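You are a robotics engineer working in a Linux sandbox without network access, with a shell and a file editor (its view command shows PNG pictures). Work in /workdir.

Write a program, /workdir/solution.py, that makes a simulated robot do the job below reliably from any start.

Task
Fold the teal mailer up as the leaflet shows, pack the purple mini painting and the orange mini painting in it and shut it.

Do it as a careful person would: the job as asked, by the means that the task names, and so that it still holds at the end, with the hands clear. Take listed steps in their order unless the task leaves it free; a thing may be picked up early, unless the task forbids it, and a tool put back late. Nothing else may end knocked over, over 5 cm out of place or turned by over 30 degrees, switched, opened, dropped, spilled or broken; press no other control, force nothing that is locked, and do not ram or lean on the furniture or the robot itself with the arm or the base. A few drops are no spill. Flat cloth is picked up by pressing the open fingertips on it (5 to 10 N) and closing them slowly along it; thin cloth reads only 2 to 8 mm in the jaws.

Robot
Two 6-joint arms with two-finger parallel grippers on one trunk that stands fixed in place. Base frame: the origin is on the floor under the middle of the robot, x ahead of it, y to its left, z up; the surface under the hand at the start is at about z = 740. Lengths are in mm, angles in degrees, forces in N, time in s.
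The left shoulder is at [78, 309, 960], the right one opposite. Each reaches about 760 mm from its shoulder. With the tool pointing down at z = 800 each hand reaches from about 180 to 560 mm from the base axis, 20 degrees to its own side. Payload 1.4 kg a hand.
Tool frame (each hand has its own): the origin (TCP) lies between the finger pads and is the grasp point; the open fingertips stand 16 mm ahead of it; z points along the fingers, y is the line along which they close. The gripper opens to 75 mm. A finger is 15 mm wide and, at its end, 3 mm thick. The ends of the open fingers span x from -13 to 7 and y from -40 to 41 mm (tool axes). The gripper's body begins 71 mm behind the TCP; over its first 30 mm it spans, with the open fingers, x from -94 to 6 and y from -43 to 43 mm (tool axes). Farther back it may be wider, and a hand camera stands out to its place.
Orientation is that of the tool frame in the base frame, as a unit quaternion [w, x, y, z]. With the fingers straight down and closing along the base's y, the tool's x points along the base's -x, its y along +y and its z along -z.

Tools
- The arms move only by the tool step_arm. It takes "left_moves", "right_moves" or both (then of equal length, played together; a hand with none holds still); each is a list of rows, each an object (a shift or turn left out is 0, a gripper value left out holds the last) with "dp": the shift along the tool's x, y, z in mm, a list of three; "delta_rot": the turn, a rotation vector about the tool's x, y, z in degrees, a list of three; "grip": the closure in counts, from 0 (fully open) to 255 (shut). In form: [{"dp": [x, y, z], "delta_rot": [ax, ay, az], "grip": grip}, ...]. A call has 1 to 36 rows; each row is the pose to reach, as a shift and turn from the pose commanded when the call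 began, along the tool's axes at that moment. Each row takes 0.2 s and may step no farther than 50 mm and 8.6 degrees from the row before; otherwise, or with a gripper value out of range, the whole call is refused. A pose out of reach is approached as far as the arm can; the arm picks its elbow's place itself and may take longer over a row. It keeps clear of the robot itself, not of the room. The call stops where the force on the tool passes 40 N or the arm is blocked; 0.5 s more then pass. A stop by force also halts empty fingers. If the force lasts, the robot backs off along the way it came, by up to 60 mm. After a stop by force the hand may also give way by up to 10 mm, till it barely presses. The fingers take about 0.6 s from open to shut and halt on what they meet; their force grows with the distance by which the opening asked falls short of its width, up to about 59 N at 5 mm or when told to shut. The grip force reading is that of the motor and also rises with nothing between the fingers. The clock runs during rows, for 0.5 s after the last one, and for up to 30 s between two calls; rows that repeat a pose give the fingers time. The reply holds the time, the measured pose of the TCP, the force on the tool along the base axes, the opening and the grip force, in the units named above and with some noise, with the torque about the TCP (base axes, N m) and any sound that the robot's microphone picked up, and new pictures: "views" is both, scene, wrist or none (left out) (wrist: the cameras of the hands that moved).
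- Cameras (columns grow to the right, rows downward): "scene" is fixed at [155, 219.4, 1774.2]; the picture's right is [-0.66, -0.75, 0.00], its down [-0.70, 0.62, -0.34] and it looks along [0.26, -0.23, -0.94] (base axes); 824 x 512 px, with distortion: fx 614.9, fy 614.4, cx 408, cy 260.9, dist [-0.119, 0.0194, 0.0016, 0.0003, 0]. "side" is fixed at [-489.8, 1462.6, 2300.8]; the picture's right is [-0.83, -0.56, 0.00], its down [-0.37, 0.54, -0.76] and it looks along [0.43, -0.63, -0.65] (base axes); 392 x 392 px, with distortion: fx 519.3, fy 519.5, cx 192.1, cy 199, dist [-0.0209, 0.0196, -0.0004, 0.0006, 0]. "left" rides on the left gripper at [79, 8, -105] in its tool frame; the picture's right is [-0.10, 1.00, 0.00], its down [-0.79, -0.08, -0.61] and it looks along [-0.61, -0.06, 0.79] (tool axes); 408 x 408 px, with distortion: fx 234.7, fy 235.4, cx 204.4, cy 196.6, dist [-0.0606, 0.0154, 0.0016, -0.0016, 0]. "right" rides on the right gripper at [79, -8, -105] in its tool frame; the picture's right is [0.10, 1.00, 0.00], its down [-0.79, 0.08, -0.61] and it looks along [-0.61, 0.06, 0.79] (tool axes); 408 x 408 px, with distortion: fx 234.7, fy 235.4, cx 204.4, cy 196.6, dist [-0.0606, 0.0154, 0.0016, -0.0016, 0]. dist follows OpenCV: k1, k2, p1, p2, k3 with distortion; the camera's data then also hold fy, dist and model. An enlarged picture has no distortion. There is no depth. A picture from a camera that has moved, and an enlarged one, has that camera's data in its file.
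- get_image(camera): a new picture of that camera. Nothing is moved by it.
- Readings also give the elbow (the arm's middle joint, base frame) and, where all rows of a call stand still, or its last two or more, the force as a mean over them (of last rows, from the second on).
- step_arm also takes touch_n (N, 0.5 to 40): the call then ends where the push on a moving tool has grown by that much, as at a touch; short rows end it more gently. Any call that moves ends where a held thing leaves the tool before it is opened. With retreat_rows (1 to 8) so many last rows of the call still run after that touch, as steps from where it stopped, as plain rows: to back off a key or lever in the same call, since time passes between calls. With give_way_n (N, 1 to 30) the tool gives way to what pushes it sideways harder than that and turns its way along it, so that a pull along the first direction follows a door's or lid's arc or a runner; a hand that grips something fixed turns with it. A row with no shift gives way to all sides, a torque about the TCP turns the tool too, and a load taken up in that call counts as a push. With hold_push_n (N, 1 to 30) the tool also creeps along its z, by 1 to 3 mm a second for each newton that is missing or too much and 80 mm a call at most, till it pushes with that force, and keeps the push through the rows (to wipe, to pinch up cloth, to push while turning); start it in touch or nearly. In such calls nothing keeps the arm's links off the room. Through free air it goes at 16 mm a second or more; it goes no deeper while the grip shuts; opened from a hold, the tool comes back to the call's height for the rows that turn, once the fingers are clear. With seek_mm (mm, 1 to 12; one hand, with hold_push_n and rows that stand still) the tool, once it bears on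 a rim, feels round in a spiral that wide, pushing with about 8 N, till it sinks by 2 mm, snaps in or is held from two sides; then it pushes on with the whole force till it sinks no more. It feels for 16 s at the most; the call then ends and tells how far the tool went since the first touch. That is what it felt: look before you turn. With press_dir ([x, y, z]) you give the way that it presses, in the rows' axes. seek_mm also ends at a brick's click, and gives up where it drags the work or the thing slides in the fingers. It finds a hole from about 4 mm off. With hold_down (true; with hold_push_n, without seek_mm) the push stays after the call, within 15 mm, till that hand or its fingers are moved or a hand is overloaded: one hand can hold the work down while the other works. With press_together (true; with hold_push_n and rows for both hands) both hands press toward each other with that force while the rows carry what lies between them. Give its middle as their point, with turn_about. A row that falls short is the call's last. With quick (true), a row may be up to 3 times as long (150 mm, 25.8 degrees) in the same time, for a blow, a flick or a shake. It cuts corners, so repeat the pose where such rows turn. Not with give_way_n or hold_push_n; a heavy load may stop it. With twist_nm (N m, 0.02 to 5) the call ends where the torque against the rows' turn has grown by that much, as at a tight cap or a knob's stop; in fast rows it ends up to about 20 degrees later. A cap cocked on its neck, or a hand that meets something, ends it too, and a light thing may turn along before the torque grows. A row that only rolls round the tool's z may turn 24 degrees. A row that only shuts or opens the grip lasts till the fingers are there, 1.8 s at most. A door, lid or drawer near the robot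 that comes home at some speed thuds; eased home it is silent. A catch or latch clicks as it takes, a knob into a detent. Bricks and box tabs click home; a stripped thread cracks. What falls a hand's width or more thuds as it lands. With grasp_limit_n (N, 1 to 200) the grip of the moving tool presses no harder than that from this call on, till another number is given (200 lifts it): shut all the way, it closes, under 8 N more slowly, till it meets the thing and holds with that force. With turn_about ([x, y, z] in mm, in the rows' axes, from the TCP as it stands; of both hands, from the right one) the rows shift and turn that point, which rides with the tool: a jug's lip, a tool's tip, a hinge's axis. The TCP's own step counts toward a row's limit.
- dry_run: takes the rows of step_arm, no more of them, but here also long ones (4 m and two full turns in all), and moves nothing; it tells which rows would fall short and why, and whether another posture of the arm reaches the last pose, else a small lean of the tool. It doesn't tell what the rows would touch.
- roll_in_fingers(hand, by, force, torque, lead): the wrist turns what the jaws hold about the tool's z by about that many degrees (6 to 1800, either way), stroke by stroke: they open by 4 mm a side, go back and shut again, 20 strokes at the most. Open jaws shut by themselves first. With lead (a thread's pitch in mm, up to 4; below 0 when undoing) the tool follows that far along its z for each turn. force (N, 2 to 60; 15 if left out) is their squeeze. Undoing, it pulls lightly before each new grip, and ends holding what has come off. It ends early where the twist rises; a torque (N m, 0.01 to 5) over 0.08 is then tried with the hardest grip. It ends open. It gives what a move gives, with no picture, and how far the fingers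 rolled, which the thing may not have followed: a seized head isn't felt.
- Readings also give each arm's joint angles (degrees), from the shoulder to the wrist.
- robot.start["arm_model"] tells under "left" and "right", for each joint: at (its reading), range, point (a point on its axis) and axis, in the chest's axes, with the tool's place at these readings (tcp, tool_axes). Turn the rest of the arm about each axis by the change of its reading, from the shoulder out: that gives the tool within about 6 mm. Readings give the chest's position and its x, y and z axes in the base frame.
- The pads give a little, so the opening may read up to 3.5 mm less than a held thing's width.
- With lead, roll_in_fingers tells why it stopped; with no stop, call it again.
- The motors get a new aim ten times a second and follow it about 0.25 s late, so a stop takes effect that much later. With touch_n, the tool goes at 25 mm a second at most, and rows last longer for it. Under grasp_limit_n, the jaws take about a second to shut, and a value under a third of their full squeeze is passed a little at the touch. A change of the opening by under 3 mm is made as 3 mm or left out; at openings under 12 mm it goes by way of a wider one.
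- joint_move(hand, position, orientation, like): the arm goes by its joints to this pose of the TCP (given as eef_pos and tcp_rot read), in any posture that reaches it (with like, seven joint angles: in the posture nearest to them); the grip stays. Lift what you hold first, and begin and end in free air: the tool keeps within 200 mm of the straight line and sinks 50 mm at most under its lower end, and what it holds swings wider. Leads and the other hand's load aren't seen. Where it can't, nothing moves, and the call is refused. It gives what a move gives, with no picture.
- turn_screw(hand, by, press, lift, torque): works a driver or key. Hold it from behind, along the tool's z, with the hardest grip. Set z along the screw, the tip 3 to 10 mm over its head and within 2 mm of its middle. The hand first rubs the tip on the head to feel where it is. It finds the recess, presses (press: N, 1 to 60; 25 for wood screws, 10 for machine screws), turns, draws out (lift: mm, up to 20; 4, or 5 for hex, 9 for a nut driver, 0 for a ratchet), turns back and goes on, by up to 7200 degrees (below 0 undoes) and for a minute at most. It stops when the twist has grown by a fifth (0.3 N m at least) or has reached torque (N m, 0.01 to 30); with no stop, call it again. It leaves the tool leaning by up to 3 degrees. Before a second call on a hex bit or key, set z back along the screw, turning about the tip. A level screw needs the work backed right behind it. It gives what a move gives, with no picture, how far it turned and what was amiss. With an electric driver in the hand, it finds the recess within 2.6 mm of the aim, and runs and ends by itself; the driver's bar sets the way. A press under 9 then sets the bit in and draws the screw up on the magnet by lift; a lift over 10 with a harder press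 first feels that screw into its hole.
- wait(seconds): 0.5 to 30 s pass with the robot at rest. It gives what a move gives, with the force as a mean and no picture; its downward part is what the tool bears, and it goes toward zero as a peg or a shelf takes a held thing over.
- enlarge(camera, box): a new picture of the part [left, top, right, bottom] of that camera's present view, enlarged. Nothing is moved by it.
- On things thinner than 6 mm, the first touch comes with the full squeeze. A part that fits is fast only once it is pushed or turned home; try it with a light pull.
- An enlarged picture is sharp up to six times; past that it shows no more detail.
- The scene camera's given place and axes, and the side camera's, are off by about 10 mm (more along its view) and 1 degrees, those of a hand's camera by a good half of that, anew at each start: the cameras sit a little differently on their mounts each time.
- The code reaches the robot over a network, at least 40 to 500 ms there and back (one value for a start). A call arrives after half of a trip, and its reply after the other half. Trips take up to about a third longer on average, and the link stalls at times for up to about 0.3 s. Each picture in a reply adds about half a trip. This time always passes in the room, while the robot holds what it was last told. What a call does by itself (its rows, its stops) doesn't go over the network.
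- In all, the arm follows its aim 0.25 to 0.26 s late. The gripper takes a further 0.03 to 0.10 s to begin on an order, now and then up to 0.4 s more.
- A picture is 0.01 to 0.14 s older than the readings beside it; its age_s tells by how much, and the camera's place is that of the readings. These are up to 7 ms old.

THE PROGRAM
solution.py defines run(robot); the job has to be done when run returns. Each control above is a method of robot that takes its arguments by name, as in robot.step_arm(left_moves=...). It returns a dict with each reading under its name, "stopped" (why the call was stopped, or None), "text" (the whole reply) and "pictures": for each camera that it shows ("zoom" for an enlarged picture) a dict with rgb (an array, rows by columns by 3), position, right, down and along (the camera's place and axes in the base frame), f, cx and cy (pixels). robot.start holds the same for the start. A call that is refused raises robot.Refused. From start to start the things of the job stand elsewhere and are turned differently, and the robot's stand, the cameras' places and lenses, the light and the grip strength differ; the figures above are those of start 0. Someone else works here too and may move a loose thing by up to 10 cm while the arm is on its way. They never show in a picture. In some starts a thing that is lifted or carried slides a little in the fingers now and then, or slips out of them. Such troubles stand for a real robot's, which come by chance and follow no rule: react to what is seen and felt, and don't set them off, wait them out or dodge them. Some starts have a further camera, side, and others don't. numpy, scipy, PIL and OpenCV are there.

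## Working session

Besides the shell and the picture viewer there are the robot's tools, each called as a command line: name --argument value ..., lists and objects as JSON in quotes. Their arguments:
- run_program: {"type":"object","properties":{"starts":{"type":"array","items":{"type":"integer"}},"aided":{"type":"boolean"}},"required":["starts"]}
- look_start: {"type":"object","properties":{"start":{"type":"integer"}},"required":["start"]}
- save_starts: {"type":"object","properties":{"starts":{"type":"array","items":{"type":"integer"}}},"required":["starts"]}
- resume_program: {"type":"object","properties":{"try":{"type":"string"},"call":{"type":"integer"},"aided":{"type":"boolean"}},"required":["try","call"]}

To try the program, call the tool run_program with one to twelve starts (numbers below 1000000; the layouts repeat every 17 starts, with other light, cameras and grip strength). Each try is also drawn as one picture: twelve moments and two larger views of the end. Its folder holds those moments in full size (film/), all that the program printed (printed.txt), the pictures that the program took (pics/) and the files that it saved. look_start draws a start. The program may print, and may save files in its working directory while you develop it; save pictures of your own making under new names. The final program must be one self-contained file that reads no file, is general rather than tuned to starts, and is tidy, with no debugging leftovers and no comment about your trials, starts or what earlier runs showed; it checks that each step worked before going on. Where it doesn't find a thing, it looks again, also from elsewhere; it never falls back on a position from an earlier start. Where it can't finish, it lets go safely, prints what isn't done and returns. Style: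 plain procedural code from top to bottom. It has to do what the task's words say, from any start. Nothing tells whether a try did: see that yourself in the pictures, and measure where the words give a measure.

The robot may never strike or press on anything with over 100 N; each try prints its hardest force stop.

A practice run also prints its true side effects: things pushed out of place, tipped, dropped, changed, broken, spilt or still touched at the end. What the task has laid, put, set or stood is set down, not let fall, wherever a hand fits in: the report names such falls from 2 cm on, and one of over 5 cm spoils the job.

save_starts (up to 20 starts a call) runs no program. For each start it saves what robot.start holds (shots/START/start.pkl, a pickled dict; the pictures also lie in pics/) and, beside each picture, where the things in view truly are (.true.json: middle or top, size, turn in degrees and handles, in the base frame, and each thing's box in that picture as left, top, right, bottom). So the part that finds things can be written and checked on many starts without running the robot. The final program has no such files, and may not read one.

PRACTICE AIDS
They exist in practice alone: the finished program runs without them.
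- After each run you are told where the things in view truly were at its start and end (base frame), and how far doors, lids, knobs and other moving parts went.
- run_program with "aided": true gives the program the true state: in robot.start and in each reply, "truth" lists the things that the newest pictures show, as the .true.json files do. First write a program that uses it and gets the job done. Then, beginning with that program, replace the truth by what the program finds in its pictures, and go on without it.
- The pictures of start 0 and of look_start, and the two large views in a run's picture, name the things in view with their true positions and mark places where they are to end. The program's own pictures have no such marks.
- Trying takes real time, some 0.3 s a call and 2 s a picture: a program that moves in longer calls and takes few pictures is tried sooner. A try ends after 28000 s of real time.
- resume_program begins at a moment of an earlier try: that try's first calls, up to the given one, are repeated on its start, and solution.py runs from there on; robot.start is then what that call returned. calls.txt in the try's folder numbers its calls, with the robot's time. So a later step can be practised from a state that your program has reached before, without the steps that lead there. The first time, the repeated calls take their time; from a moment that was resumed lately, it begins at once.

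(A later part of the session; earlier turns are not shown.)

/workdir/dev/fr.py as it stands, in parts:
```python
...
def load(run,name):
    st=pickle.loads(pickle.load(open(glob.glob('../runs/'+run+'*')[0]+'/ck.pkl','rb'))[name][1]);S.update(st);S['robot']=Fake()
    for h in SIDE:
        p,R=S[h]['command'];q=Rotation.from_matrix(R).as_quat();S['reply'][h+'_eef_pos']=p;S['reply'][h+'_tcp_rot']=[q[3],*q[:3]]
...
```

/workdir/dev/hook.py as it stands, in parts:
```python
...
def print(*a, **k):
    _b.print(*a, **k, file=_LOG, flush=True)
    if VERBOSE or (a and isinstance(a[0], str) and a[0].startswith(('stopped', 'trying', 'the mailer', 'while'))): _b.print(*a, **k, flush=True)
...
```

View /tmp/m.png

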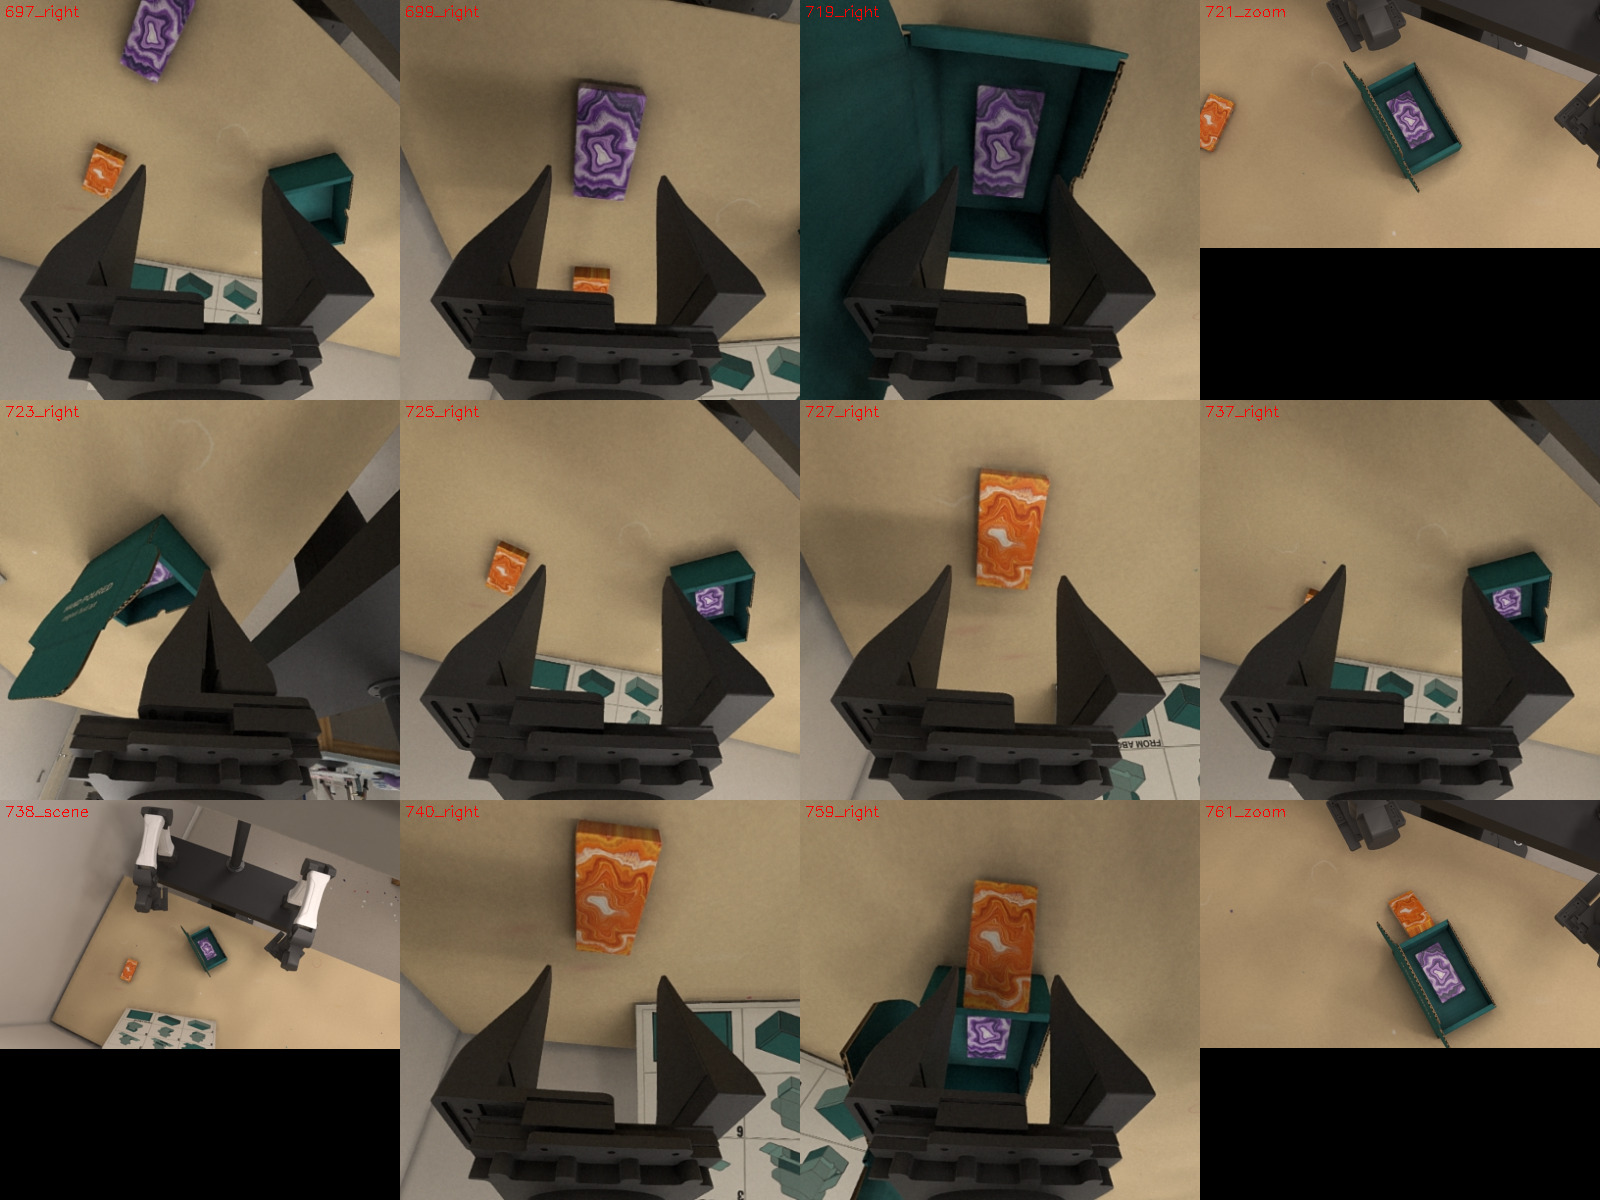

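```bash
cd /workdir/dev; cat src/30_model.py src/40_vision.py; python3 -c "
import json,numpy as np
for n in ('727','740','759'):
    j=json.load(open('/workdir/runs/099_start69/pics/%s_right.json'%n)); print(n,{k:np.round(v,2).tolist() for k,v in j.items() if k in('position','along','right','down')})
"
```

```text
# ---------------------------------------------------------------- the mailer's shape

def mirrored(half):
    """Outline from its right half."""
    return half + [(-x, y) for x, y in half[::-1] if x]


def make_panels():
    """For each panel: its parent, a point of its crease, the way it extends, and its flat outline."""
    panels = {
        "base": (None, (0, 0), (0, 0), mirrored([(88.2, -56.5), (88.2, 56.5)])),
        "front": ("base", (0, -56.5), (0, -1), mirrored(
            [(0, -108.5), (5.5, -109.9), (9.5, -113.9), (10.9, -119.3), (85.8, -119.3), (85.8, -56.5)])),
        "back": ("base", (0, 56.5), (0, 1), mirrored([(85.8, 56.5), (85.8, 119.4)])),
        "lid": ("back", (0, 119.4), (0, 1), mirrored([(77.8, 119.4), (77.8, 228.6)])),
        "flap": ("lid", (0, 228.6), (0, 1), mirrored(
            [(72.5, 228.6), (72.5, 262), (70.8, 270.6), (66, 278), (58.9, 282.7), (50.2, 284.3)])),
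    }
    ear = [(85, 59.8), (133.6, 59.8), (137.6, 63.8), (137.6, 101.4), (112.3, 115.4), (85, 117.2)]
    for hand in SIDE:
        s = -SIDE[hand]
        sided = {
            "front ear": ("front", 85, [(x, -y) for x, y in ear]),
            "back ear": ("back", 85, ear),
            "outer": ("base", 88.2, [(88.2, -57.9), (151.7, -57.9), (151.7, 57.9), (88.2, 57.9)]),
            "top": (hand + " outer", 151.2, [(151.7, -53.7), (158, -53.7), (158, 53.7), (151.7, 53.7)]),
            "inner": (hand + " top", 158, [(158, -53.7), (219.4, -50.8), (219.4, -40), (222.5, -38.3), (222.5, -20.3),
                                           (219.4, -18.5), (219.4, 18.5), (222.5, 20.3), (222.5, 38.3), (219.4, 40),
                                           (219.4, 50.8), (158, 53.7)]),
            "wing": ("lid", 77.3, [(77.8, 122.1), (85.9, 123.3), (95, 126.9), (104.1, 133.5), (113, 142.1),
                                   (122, 153.7), (130.9, 167.4), (130.9, 202.5), (77.8, 221.2)]),
        }
        for name, (parent, crease, outline) in sided.items():
            panels[hand + " " + name] = (parent, (s * crease, 0), (s, 0), [(s * x, y) for x, y in outline])
    return panels


PANELS = make_panels()
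HALF = 1.5  # half the card's thickness


def edge_samples(outline):
    """Points along an outline in the card's middle plane, and their outward normals."""
    corners = vec(*outline)
    following = np.roll(corners, -1, 0)
    sense = np.sign((corners[:, 0] * following[:, 1] - corners[:, 1] * following[:, 0]).sum())
    points, normals = [], []
    for a, b in zip(corners, following):
        length = np.linalg.norm(b - a)
        for along in np.linspace(2, length - 2, int(length / 4)) if length > 6 else []:
            points.append([*(a + (b - a) * along / length), HALF])
            normals.append(sense * vec(b[1] - a[1], a[0] - b[0], 0) / length)
    return vec(*points), vec(*normals)


EDGES = {name: edge_samples(panel[3]) for name, panel in PANELS.items()}


def panel_frames(place, folds):
    """Rotation and shift that take each panel from the flat blank to where it stands."""
    frames = {}
    for name, (parent, crease, outward, _) in PANELS.items():
        if parent is None:
            frames[name] = rot([0, 0, place[2]]), vec(place[0], place[1], TABLE)
            continue
        turn = rot(np.cross(vec(*outward, 0), UP) * folds.get(name, 0))
        pivot = vec(*crease, HALF)
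        axes, shift = frames[parent]
        frames[name] = axes @ turn, shift + axes @ (pivot - turn @ pivot)
    return frames


def fold(name):
    return S["folds"].get(name, 0)


def mailer_points():
    """Points all over the panels as they are known to stand."""
    clouds = [np.zeros((1, 3))]
    for name, (axes, shift) in panel_frames(S["place"], S["folds"]).items() if S["folds"] else ():
        rim = EDGES[name][0]
        clouds += [(rim + (rim.mean(0) - rim) * part) @ axes.T + shift for part in (0, .25, .5, .75)]
    return np.vstack(clouds)


def at(x, y, z):
    """A point of the mailer's frame in the base frame."""
    return vec(S["place"][0], S["place"][1], TABLE) + along(x, y, z)


def along(x, y, z):
    """A direction of the mailer's frame in the base frame."""
    return rot([0, 0, S["place"][2]]) @ vec(x, y, z)


# ---------------------------------------------------------------- seeing

def camera_of(picture):
    u, _, v = np.linalg.svd(np.column_stack([picture["right"], picture["down"], picture["along"]]))
    return dict(position=vec(*picture["position"]), axes=u @ v, rgb=picture["rgb"].astype(np.float32),
                focal=vec(picture["f"], picture.get("fy", picture["f"])), centre=vec(picture["cx"], picture["cy"]),
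                dist=picture.get("dist", [0] * 5))


def shifted(camera, change):
    """The camera turned about and shifted along its own axes."""
    return dict(camera, axes=camera["axes"] @ rot(change[:3]), position=camera["position"] + camera["axes"] @ change[3:])


def mounted(camera, hand, zero, mount):
    """A hand's camera where it truly is, given the joints' zero offsets and the mount's error."""
    tcp, axes = arm_pose(hand, camera["joints"] + zero)[:2]
    position, turn = camera["in_tool"]
    return shifted(dict(camera, position=tcp + axes @ position, axes=axes @ turn), mount)


def photo(name):
    """A new picture with the best known place of its camera."""
    camera = camera_of(S["robot"].get_image(camera=name)["pictures"][name])
    if name == "scene":
        return shifted(camera, S["scene error"])
    tcp, axes = read_pose(name)
    camera.update(joints=read_joints(name), in_tool=(axes.T @ (camera["position"] - tcp), axes.T @ camera["axes"]))
    return mounted(camera, name, S[name]["zero"], S[name]["mount"])


def project(camera, points):
    """Pixels of points; those behind or far beside the camera land well outside the picture."""
    local = (points - camera["position"]) @ camera["axes"]
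    depth = np.maximum(local[..., 2], 5)
    x, y = local[..., 0] / depth, local[..., 1] / depth
    k1, k2, p1, p2 = camera["dist"][:4]
    r2 = np.minimum(x * x + y * y, 2)
    scale, xy = 1 + k1 * r2 + k2 * r2 * r2, np.clip(x * y, -1, 1)
    bent = np.stack([x * scale + 2 * p1 * xy + p2 * (r2 + 2 * np.minimum(x * x, 2)),
                     y * scale + 2 * p2 * xy + p1 * (r2 + 2 * np.minimum(y * y, 2))], -1)
    return camera["centre"] + camera["focal"] * bent


def sample(image, pixels):
    pixels = pixels.astype(np.float32)
    return cv2.remap(image, pixels[..., 0], pixels[..., 1], cv2.INTER_LINEAR)


def tealness(rgb):
    return (rgb[..., 1] - rgb[..., 0]) / (rgb[..., 1] + rgb[..., 0] + 20)


def card_vote(rgb):
    """1 where a pixel shows teal card, -1 where it shows something else, 0 where it is too dark to tell."""
    return np.where(tealness(rgb) > .12, 1, np.where(rgb[..., 0] > 80, -1, 0)).astype(np.float32)


def table_grid(centre, reach, cell, height=0):
    """Points of a level plane as a picture whose rows go along x and whose columns go along y."""
    steps = np.arange(-reach, reach + 1, cell)
    x, y = np.meshgrid(centre[0] + steps, centre[1] + steps, indexing="ij")
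    return np.stack([x, y, np.full(x.shape, TABLE + height)], -1)


def silhouette(camera, frames):
    mask = np.zeros(camera["rgb"].shape[:2], np.uint8)
    for name, (axes, shift) in frames.items():
        corners = vec(*PANELS[name][3])
        steps = np.linspace(corners, np.roll(corners, -1, 0), 4, endpoint=False, axis=1).reshape(-1, 2)
        for z in (0, 2 * HALF):
            pixels = project(camera, np.c_[steps, np.full(len(steps), z)] @ axes.T + shift)
            cv2.fillPoly(mask, [np.round(pixels * 8).astype(np.int32)], 255, shift=3)
    return mask


def search_mailer(camera, place, folds, reach, turns):
    """The place within reach of a guess, and among the given turns, where the mailer's shape fits best."""
    cell, size = 5, 300
    seen = card_vote(sample(camera["rgb"], project(camera, table_grid(place, size + reach, cell, 3))))
    above = dict(camera, rgb=np.zeros((400, 400)), axes=DOWN, focal=vec(1, 1) * .5 * (camera["position"][2] - TABLE),
                 centre=vec(200, 200) + .5 * (place[:2] - camera["position"][:2]) * (1, -1), dist=[0] * 5)
    pixels = project(above, table_grid(place, size, cell, 3))
    best = -np.inf, place
    for turn in turns:
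        shape = sample(silhouette(above, panel_frames(place + (0, 0, turn), folds)), pixels) / np.float32(255)
        score = cv2.matchTemplate(seen, 1.5 * shape - .5 * cv2.dilate(shape, np.ones((9, 9))), cv2.TM_CCORR)
        i, j = np.unravel_index(score.argmax(), score.shape)
        best = max(best, (score[i, j] / shape.sum(), place + (i * cell - reach, j * cell - reach, turn)),
                   key=lambda pair: pair[0])
    return best


def rim_pixels(camera, name, axes, shift):
    """Where the middle of a panel's rim lies in a picture, and the directions across it, outward."""
    points, normals = EDGES[name]
    middle, onward, outward = (project(camera, flat @ axes.T + shift)
                               for flat in (points, points + np.cross(UP, normals), points + normals))
    across = (onward - middle)[:, ::-1] * (1, -1)
    across /= np.linalg.norm(across, axis=1)[:, None] + 1e-9
    return middle, across * np.sign(((outward - middle) * across).sum(1))[:, None]


def match_outline(camera, place, folds, reach):
    """Find the mailer's rim against its background within reach pixels of where the model has it."""
    frames = panel_frames(place, folds)
    mask = silhouette(camera, frames)
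    offsets = np.arange(-reach - 6, reach + 6.1, .5)
    matches, expected = {}, 0
    for name, (axes, shift) in frames.items():
        middle, across = rim_pixels(camera, name, axes, shift)
        upper = project(camera, (EDGES[name][0] + UP) @ axes.T + shift)
        points = EDGES[name][0] + np.sign(((upper - middle) * across).sum(1))[:, None] * HALF * UP
        pixels = project(camera, points @ axes.T + shift)
        rim = (sample(mask, (pixels + 2 * across)[None])[0] < 60) & (sample(mask, (pixels - 2 * across)[None])[0] > 200)
        if not rim.any():
            continue
        points, pixels, across = points[rim], pixels[rim], across[rim]
        rgb = sample(camera["rgb"], pixels[:, None] + across[:, None] * offsets[None, :, None])
        teal, red = tealness(rgb), rgb[..., 0]
        plausible = (np.maximum(teal[:, :-24], teal[:, 6:-18]) > .12) & (teal[:, 18:-6] < .02) & (red[:, 18:-6] > 70)
        rise = red[:, 14:-10] - red[:, 10:-14]
        peak = np.clip(np.where(plausible, rise, 0).argmax(1), 1, rise.shape[1] - 2)
        row = np.arange(len(peak))
        before, top, after = (rise[row, peak + k] for k in (-1, 0, 1))
        found = offsets[12 + peak] + np.clip(.25 * (before - after) / np.minimum(before - 2 * top + after, -1e-3), -.3, .3)
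        good = plausible[row, peak] & (top > 15)
        expected += len(points)
        if good.any():
            matches[name] = points[good], (pixels + across * found[:, None])[good], across[good]
    return matches, expected


def misfit(camera, place, folds, matches):
    """Distance in pixels of each matched rim point from the model."""
    frames = panel_frames(place, folds)
    points = np.vstack([m[0] @ frames[name][0].T + frames[name][1] for name, m in matches.items()])
    found, across = (np.vstack([m[k] for m in matches.values()]) for k in (1, 2))
    return ((project(camera, points) - found) * across).sum(1)


def fit_outline(model, values, weights, reaches=(24, 14, 8, 4, 3)):
    """Adjust values till model(values) = (camera, place, folds) fits the picture.

    Returns the values, the matches, and the number and share of rim points that agree.
    """
    prior = vec(*values)
    for reach in reaches:
        matches, expected = match_outline(*model(values), reach)
        if sum(len(m[0]) for m in matches.values()) < 15:
            return prior, {}, 0, 0
        values = least_squares(lambda v: np.r_[misfit(*model(v), matches), (v - prior) * weights], values,
                               loss="cauchy", f_scale=reach / 5, x_scale=1.0, max_nfev=12).x
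    agree = (abs(misfit(*model(values), matches)) < 1).sum()
    return values, matches, agree, agree / expected


def fit_camera(camera, place):
    """Where a camera stands, judged by the flat blank at a given place."""
    rough = search_mailer(camera, place, {}, 60, range(-12, 13, 4))[1]
    turn = rot([0, 0, place[2] - rough[2]])
    camera = dict(camera, axes=turn @ camera["axes"],
                  position=turn @ (camera["position"] - vec(*rough[:2], 0)) + vec(*place[:2], 0))
    change, matches, agree, share = fit_outline(lambda v: (shifted(camera, v), place, {}), np.zeros(6), .02)
    return shifted(camera, change), matches, agree, share


def calibration_views(hand, count):
    """Safe poses, as unlike as can be, from which the hand's camera sees the blank."""
    random = np.random.default_rng(0)
    views = []
    for _ in range(2500):
        point = vec(random.uniform(300, 480), SIDE[hand] * random.uniform(-60, 260), TABLE + random.uniform(70, 150))
        side = random.uniform(0, 360)
        axes = rot(vec(cos(side), sin(side), 0) * random.uniform(0, 50)) @ rot(UP * random.uniform(-90, 90)) @ DOWN
        lens, sight, wrist = point + axes @ vec(77, 0, -121), axes @ vec(-.61, 0, .79), point + axes @ vec(-46, 0, -182)
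        if sight[2] > -.55 or lens[2] < TABLE + 140 or min(lens[0], wrist[0] - 40) < 220 or wrist[1] < -300:
            continue
        q, spare = arm_joints(hand, point - axes @ TIP, axes)
        off = np.linalg.norm(lens + sight * (TABLE - lens[2]) / sight[2] - at(0, 40, 0))
        if spare > 12:
            views.append((off, q, way(point, axes, OPEN)))
    parked = hand_balls(OTHER[hand], parking(OTHER[hand]), OPEN)
    views = [view for view in sorted(views, key=lambda view: view[0])[:200] if arm_gap(hand_balls(hand, view[2], OPEN), parked) > 25]
    views = views[:max(3 * count, sum(view[0] < 110 for view in views))]
    chosen = views[:1]
    while len(chosen) < count:
        chosen.append(max(views, key=lambda view: min(np.linalg.norm((view[1] - c[1]) * (2, 1, 1, 1, 1.5, .7)) for c in chosen)))
    return [view[2] for view in sorted(chosen, key=lambda view: view[1][5])]


def calibrate():
    """Find the joints' zero offsets and the cameras' mounts from pictures of the flat blank.

    Returns the pictures, or none if they don't agree, as when the blank was moved meanwhile.
    """
    shots = []
    for hand in SIDE:
        for view in calibration_views(hand, 9):
            travel(hand, view)
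            camera = photo(hand)
            _, matches, agree, share = fit_camera(camera, S["place"])
            if agree > 100 and share > .45:
                shots.append((hand, camera, matches))
        park(hand)
    if min(sum(shot[0] == hand for shot in shots) for hand in SIDE) < 5:
        return []

    def errors(v):
        own = {"left": v[:12], "right": v[12:24]}
        return np.concatenate([misfit(mounted(camera, hand, own[hand][:6], own[hand][6:]), S["place"] + v[24:], {}, matches)
                               for hand, camera, matches in shots])

    weights = np.r_[np.tile([10, 10, 10, 2, 2, 2, 10, 10, 10, 1, 1, 1], 2), 0, 0, 0]
    v = least_squares(lambda v: np.r_[errors(v), v * weights], np.zeros(27), loss="soft_l1", f_scale=3, max_nfev=20).x
    if np.percentile(abs(errors(v)), 90) > 1.5:
        return []
    S["left"].update(zero=v[:6], mount=v[6:12])
    S["right"].update(zero=v[12:18], mount=v[18:24])
    S["place"] = S["place"] + v[24:]
    for hand in SIDE:
        S[hand]["pose"] = true_pose(hand)
    return [mounted(camera, hand, S[hand]["zero"], S[hand]["mount"]) for hand, camera, _ in shots]


def overviews():
    """Pictures from all three cameras, with the hands parked."""
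    park("left", "right")
    return [photo(name) for name in ("left", "right", "scene")]


def find_blank():
    """Find the flat blank anywhere on the table."""
    for _ in range(3):
        found = [(*search_mailer(camera, vec(380, 100, 0), {}, 300, range(-180, 180, 6)), camera) for camera in overviews()]
        score, S["place"], _ = max(found, key=lambda entry: entry[0])
        if score > .5:
            return
        for hand in SIDE:
            travel(hand, way((330, 60 * SIDE[hand], 960), DOWN, OPEN))
            score, S["place"] = search_mailer(photo(hand), vec(380, 100, 0), {}, 300, range(-180, 180, 6))
            park(hand)
            if score > .5:
                return
    raise Trouble("the flat mailer was not found")


def measure_table(cameras):
    """The table's near edge, its right edge, and how far ahead it is free."""
    cell = 5
    grid = table_grid((450, -50), 600, cell)
    xs, ys = grid[:, 0, 0], grid[0, :, 1]
    blank = np.zeros(grid.shape[:2], np.uint8)
    for name, (axes, shift) in panel_frames(S["place"], {}).items():
        corners = np.pad(vec(*PANELS[name][3]), ((0, 0), (0, 1))) @ axes.T + shift
        cv2.fillPoly(blank, [np.int32((corners[:, 1::-1] - (ys[0], xs[0])) / cell)], 1)
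    beside = cv2.dilate(blank, np.ones((13, 13))) > cv2.dilate(blank, np.ones((7, 7)))
    free = blank > 0
    for camera in cameras:
        rgb = sample(camera["rgb"], project(camera, grid))
        tint = np.log((rgb[..., ::2] + 5) / (rgb[..., 1:2] + 5))
        lit = (rgb[..., 0] > 80) & (tint[..., 1] < -.1) & (tint[..., 0] > -.05)
        if (lit & beside).sum() > 50:
            free |= lit & (np.linalg.norm(tint - np.median(tint[lit & beside], 0), axis=-1) < .09)
        free |= (paint_mask(rgb, "purple") | paint_mask(rgb, "orange")) & (grid[..., 0] > 450)
    free = cv2.morphologyEx(free.astype(np.uint8), cv2.MORPH_CLOSE, np.ones((5, 5)))
    free = cv2.morphologyEx(free, cv2.MORPH_OPEN, np.ones((5, 5))) > 0
    middle = free[:, (ys > -130) & (ys < 190)]
    near = xs[np.argmax(middle.mean(1) > .3)]
    far = xs[np.argmax(((middle.mean(1) < .75) & (xs > 560)) | (xs > 850))]
    right = ys[np.argmax(free[(xs > near + 60) & (xs < 560)].mean(0) > .25)]
    S["table"] = dict(near=near, far=far, right=right)


def hangs_on(name, ancestor):
    return name is not None and (name == ancestor or hangs_on(PANELS[name][0], ancestor))


def scan_fold(camera, name):
    """The angle of a fold at which the teal faces that it moves end where the picture's teal ends."""
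    teal, votes = np.clip(tealness(camera["rgb"]) / .25, 0, 1), card_vote(camera["rgb"])

    def score(angle):
        frames = panel_frames(S["place"], dict(S["folds"], **{name: angle}))
        total = .02 * votes[silhouette(camera, frames) > 0].sum() - .03 * abs(angle - fold(name))
        for part, (axes, shift) in frames.items():
            if hangs_on(part, name):
                facing = np.sign((camera["position"] - shift) @ axes[:, 2])
                pixels, across = rim_pixels(camera, part, axes, shift + facing * HALF * axes[:, 2])
                total += (sample(teal, (pixels - 1.5 * across)[None]) - sample(teal, (pixels + 1.5 * across)[None])).sum()
        return total

    return float(max(range(-6, 111), key=score))


def fit_mailer(camera, loose):
    """Fit the mailer's place and the loose folds to a picture; True if that explains it."""
    def model(v):
        return camera, v[:3], dict(S["folds"], **dict(zip(loose, v[3:])))

    before = S["place"], dict(S["folds"])
    values = np.r_[S["place"], [fold(name) for name in loose]]
    values, _, agree, share = fit_outline(model, values, np.r_[.1, .1, .2, np.full(len(loose), .05)])
    S["place"] = values[:3]
    if loose and agree >= 40:
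        for name in loose:
            S["folds"][name] = scan_fold(camera, name)
        S["place"], _, agree, share = fit_outline(lambda v: (camera, v, S["folds"]), S["place"], vec(.1, .1, .2), (6, 3))
    if agree < 40 or share < .3:
        S["place"], S["folds"] = before
        return False
    return True


def shows_card(camera, points):
    """Whether a camera sees teal card at most of the given points of the mailer's frame."""
    pixels = project(camera, vec(*(at(*point) for point in points)))
    return card_vote(sample(camera["rgb"], pixels[None])).mean() > 0


def locate(hand, loose=()):
    """Bring the mailer's place up to date from a hand's camera, looking from elsewhere if need be."""
    near = photo(hand)
    if fit_mailer(near, loose):
        return
    last, cameras = S["place"], (near, photo("scene"))
    for reach, turns in ((120, range(-40, 41, 5)), (250, range(-78, 79, 6))):
        for camera in cameras:
            S["place"] = search_mailer(camera, last, S["folds"], reach, turns)[1]
            if fit_mailer(camera, loose):
                return
    S["place"] = last
    raise Trouble("the mailer was not found")


# ---------------------------------------------------------------- the paintings

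PAINTING = vec(102, 51, 18)
CORNERS = vec(*[(x, y, z) for x in (-.5, .5) for y in (-.5, .5) for z in (0, 1)]) * PAINTING


def paint_mask(rgb, colour):
    red, green, blue = np.moveaxis(cv2.GaussianBlur(rgb, (0, 0), .7) + 8, -1, 0)
    if colour == "purple":
        return (blue > 1.13 * green) & (red > .98 * green) & (blue - green > 9)
    return (red > 1.36 * green) & (red > 1.7 * blue) & (red > 70)


def see_painting(camera, colour, height=0):
    """Place (x, y, turn) of a painting that lies at a height, and its misfit in mm; None if not in view."""
    mask = paint_mask(camera["rgb"], colour).astype(np.uint8)
    grid = table_grid((400, -60), 480, 3, height + PAINTING[2] / 2)
    pixels = project(camera, grid)
    flat = cv2.morphologyEx(sample(mask, pixels), cv2.MORPH_CLOSE, np.ones((7, 7)))
    flat[grid[..., 0] < S["table"]["near"] - 60] = 0
    count, labels, stats, _ = cv2.connectedComponentsWithStats(flat)
    if count < 2 or stats[1:, 4].max() < 200:
        return None
    blob = labels == 1 + stats[1:, 4].argmax()
    (x, y), _, turn = cv2.minAreaRect(grid[blob][:, :2].astype(np.float32))
    region = np.zeros_like(mask)
    cv2.fillConvexPoly(region, cv2.convexHull(np.int32(pixels[cv2.dilate(blob.astype(np.uint8), np.ones((5, 5))) > 0])), 1)
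    ways = np.array([(cos(a), sin(a)) for a in range(0, 360, 10)]).T
    spots = np.argwhere(mask & region)[:, ::-1]
    extent = (spots @ ways).max(0)
    beyond = sample(camera["rgb"], (spots[(spots @ ways).argmax(0)] + 4 * ways.T)[None])[0]
    hidden = np.ptp(beyond, axis=1) < .18 * beyond.max(1) + 3
    scale = np.linalg.norm(camera["position"] - (x, y, TABLE)) / camera["focal"][0]

    def errors(v):
        """Where the robot or the picture's edge hides a side, the painting may reach farther than it is seen to."""
        corners = CORNERS @ rot([0, 0, v[2]]).T + (v[0], v[1], TABLE + height)
        excess = ((project(camera, corners) @ ways).max(0) - extent) * scale
        return np.where(hidden & (excess > 0), .01 * excess, excess)

    fit = min((least_squares(errors, [x, y, turn + quarter], loss="soft_l1", f_scale=1.5) for quarter in (0, 90)),
              key=lambda result: result.cost)
    return fit.x, np.sqrt(np.mean(fit.fun ** 2)) + 20 * max(0, hidden.mean() - .55)


727 {'position': [437.9, -334.8, 935.4], 'right': [-0.13, 0.99, -0.02], 'down': [0.76, 0.11, 0.63], 'along': [0.63, 0.06, -0.77]}
740 {'position': [499.6, -291.7, 901.5], 'right': [-0.15, 0.99, -0.06], 'down': [0.5, 0.13, 0.86], 'along': [0.85, 0.1, -0.51]}
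759 {'position': [316.2, -41.0, 953.6], 'right': [-0.85, 0.53, -0.0], 'down': [0.42, 0.67, 0.62], 'along': [0.33, 0.52, -0.79]}
```

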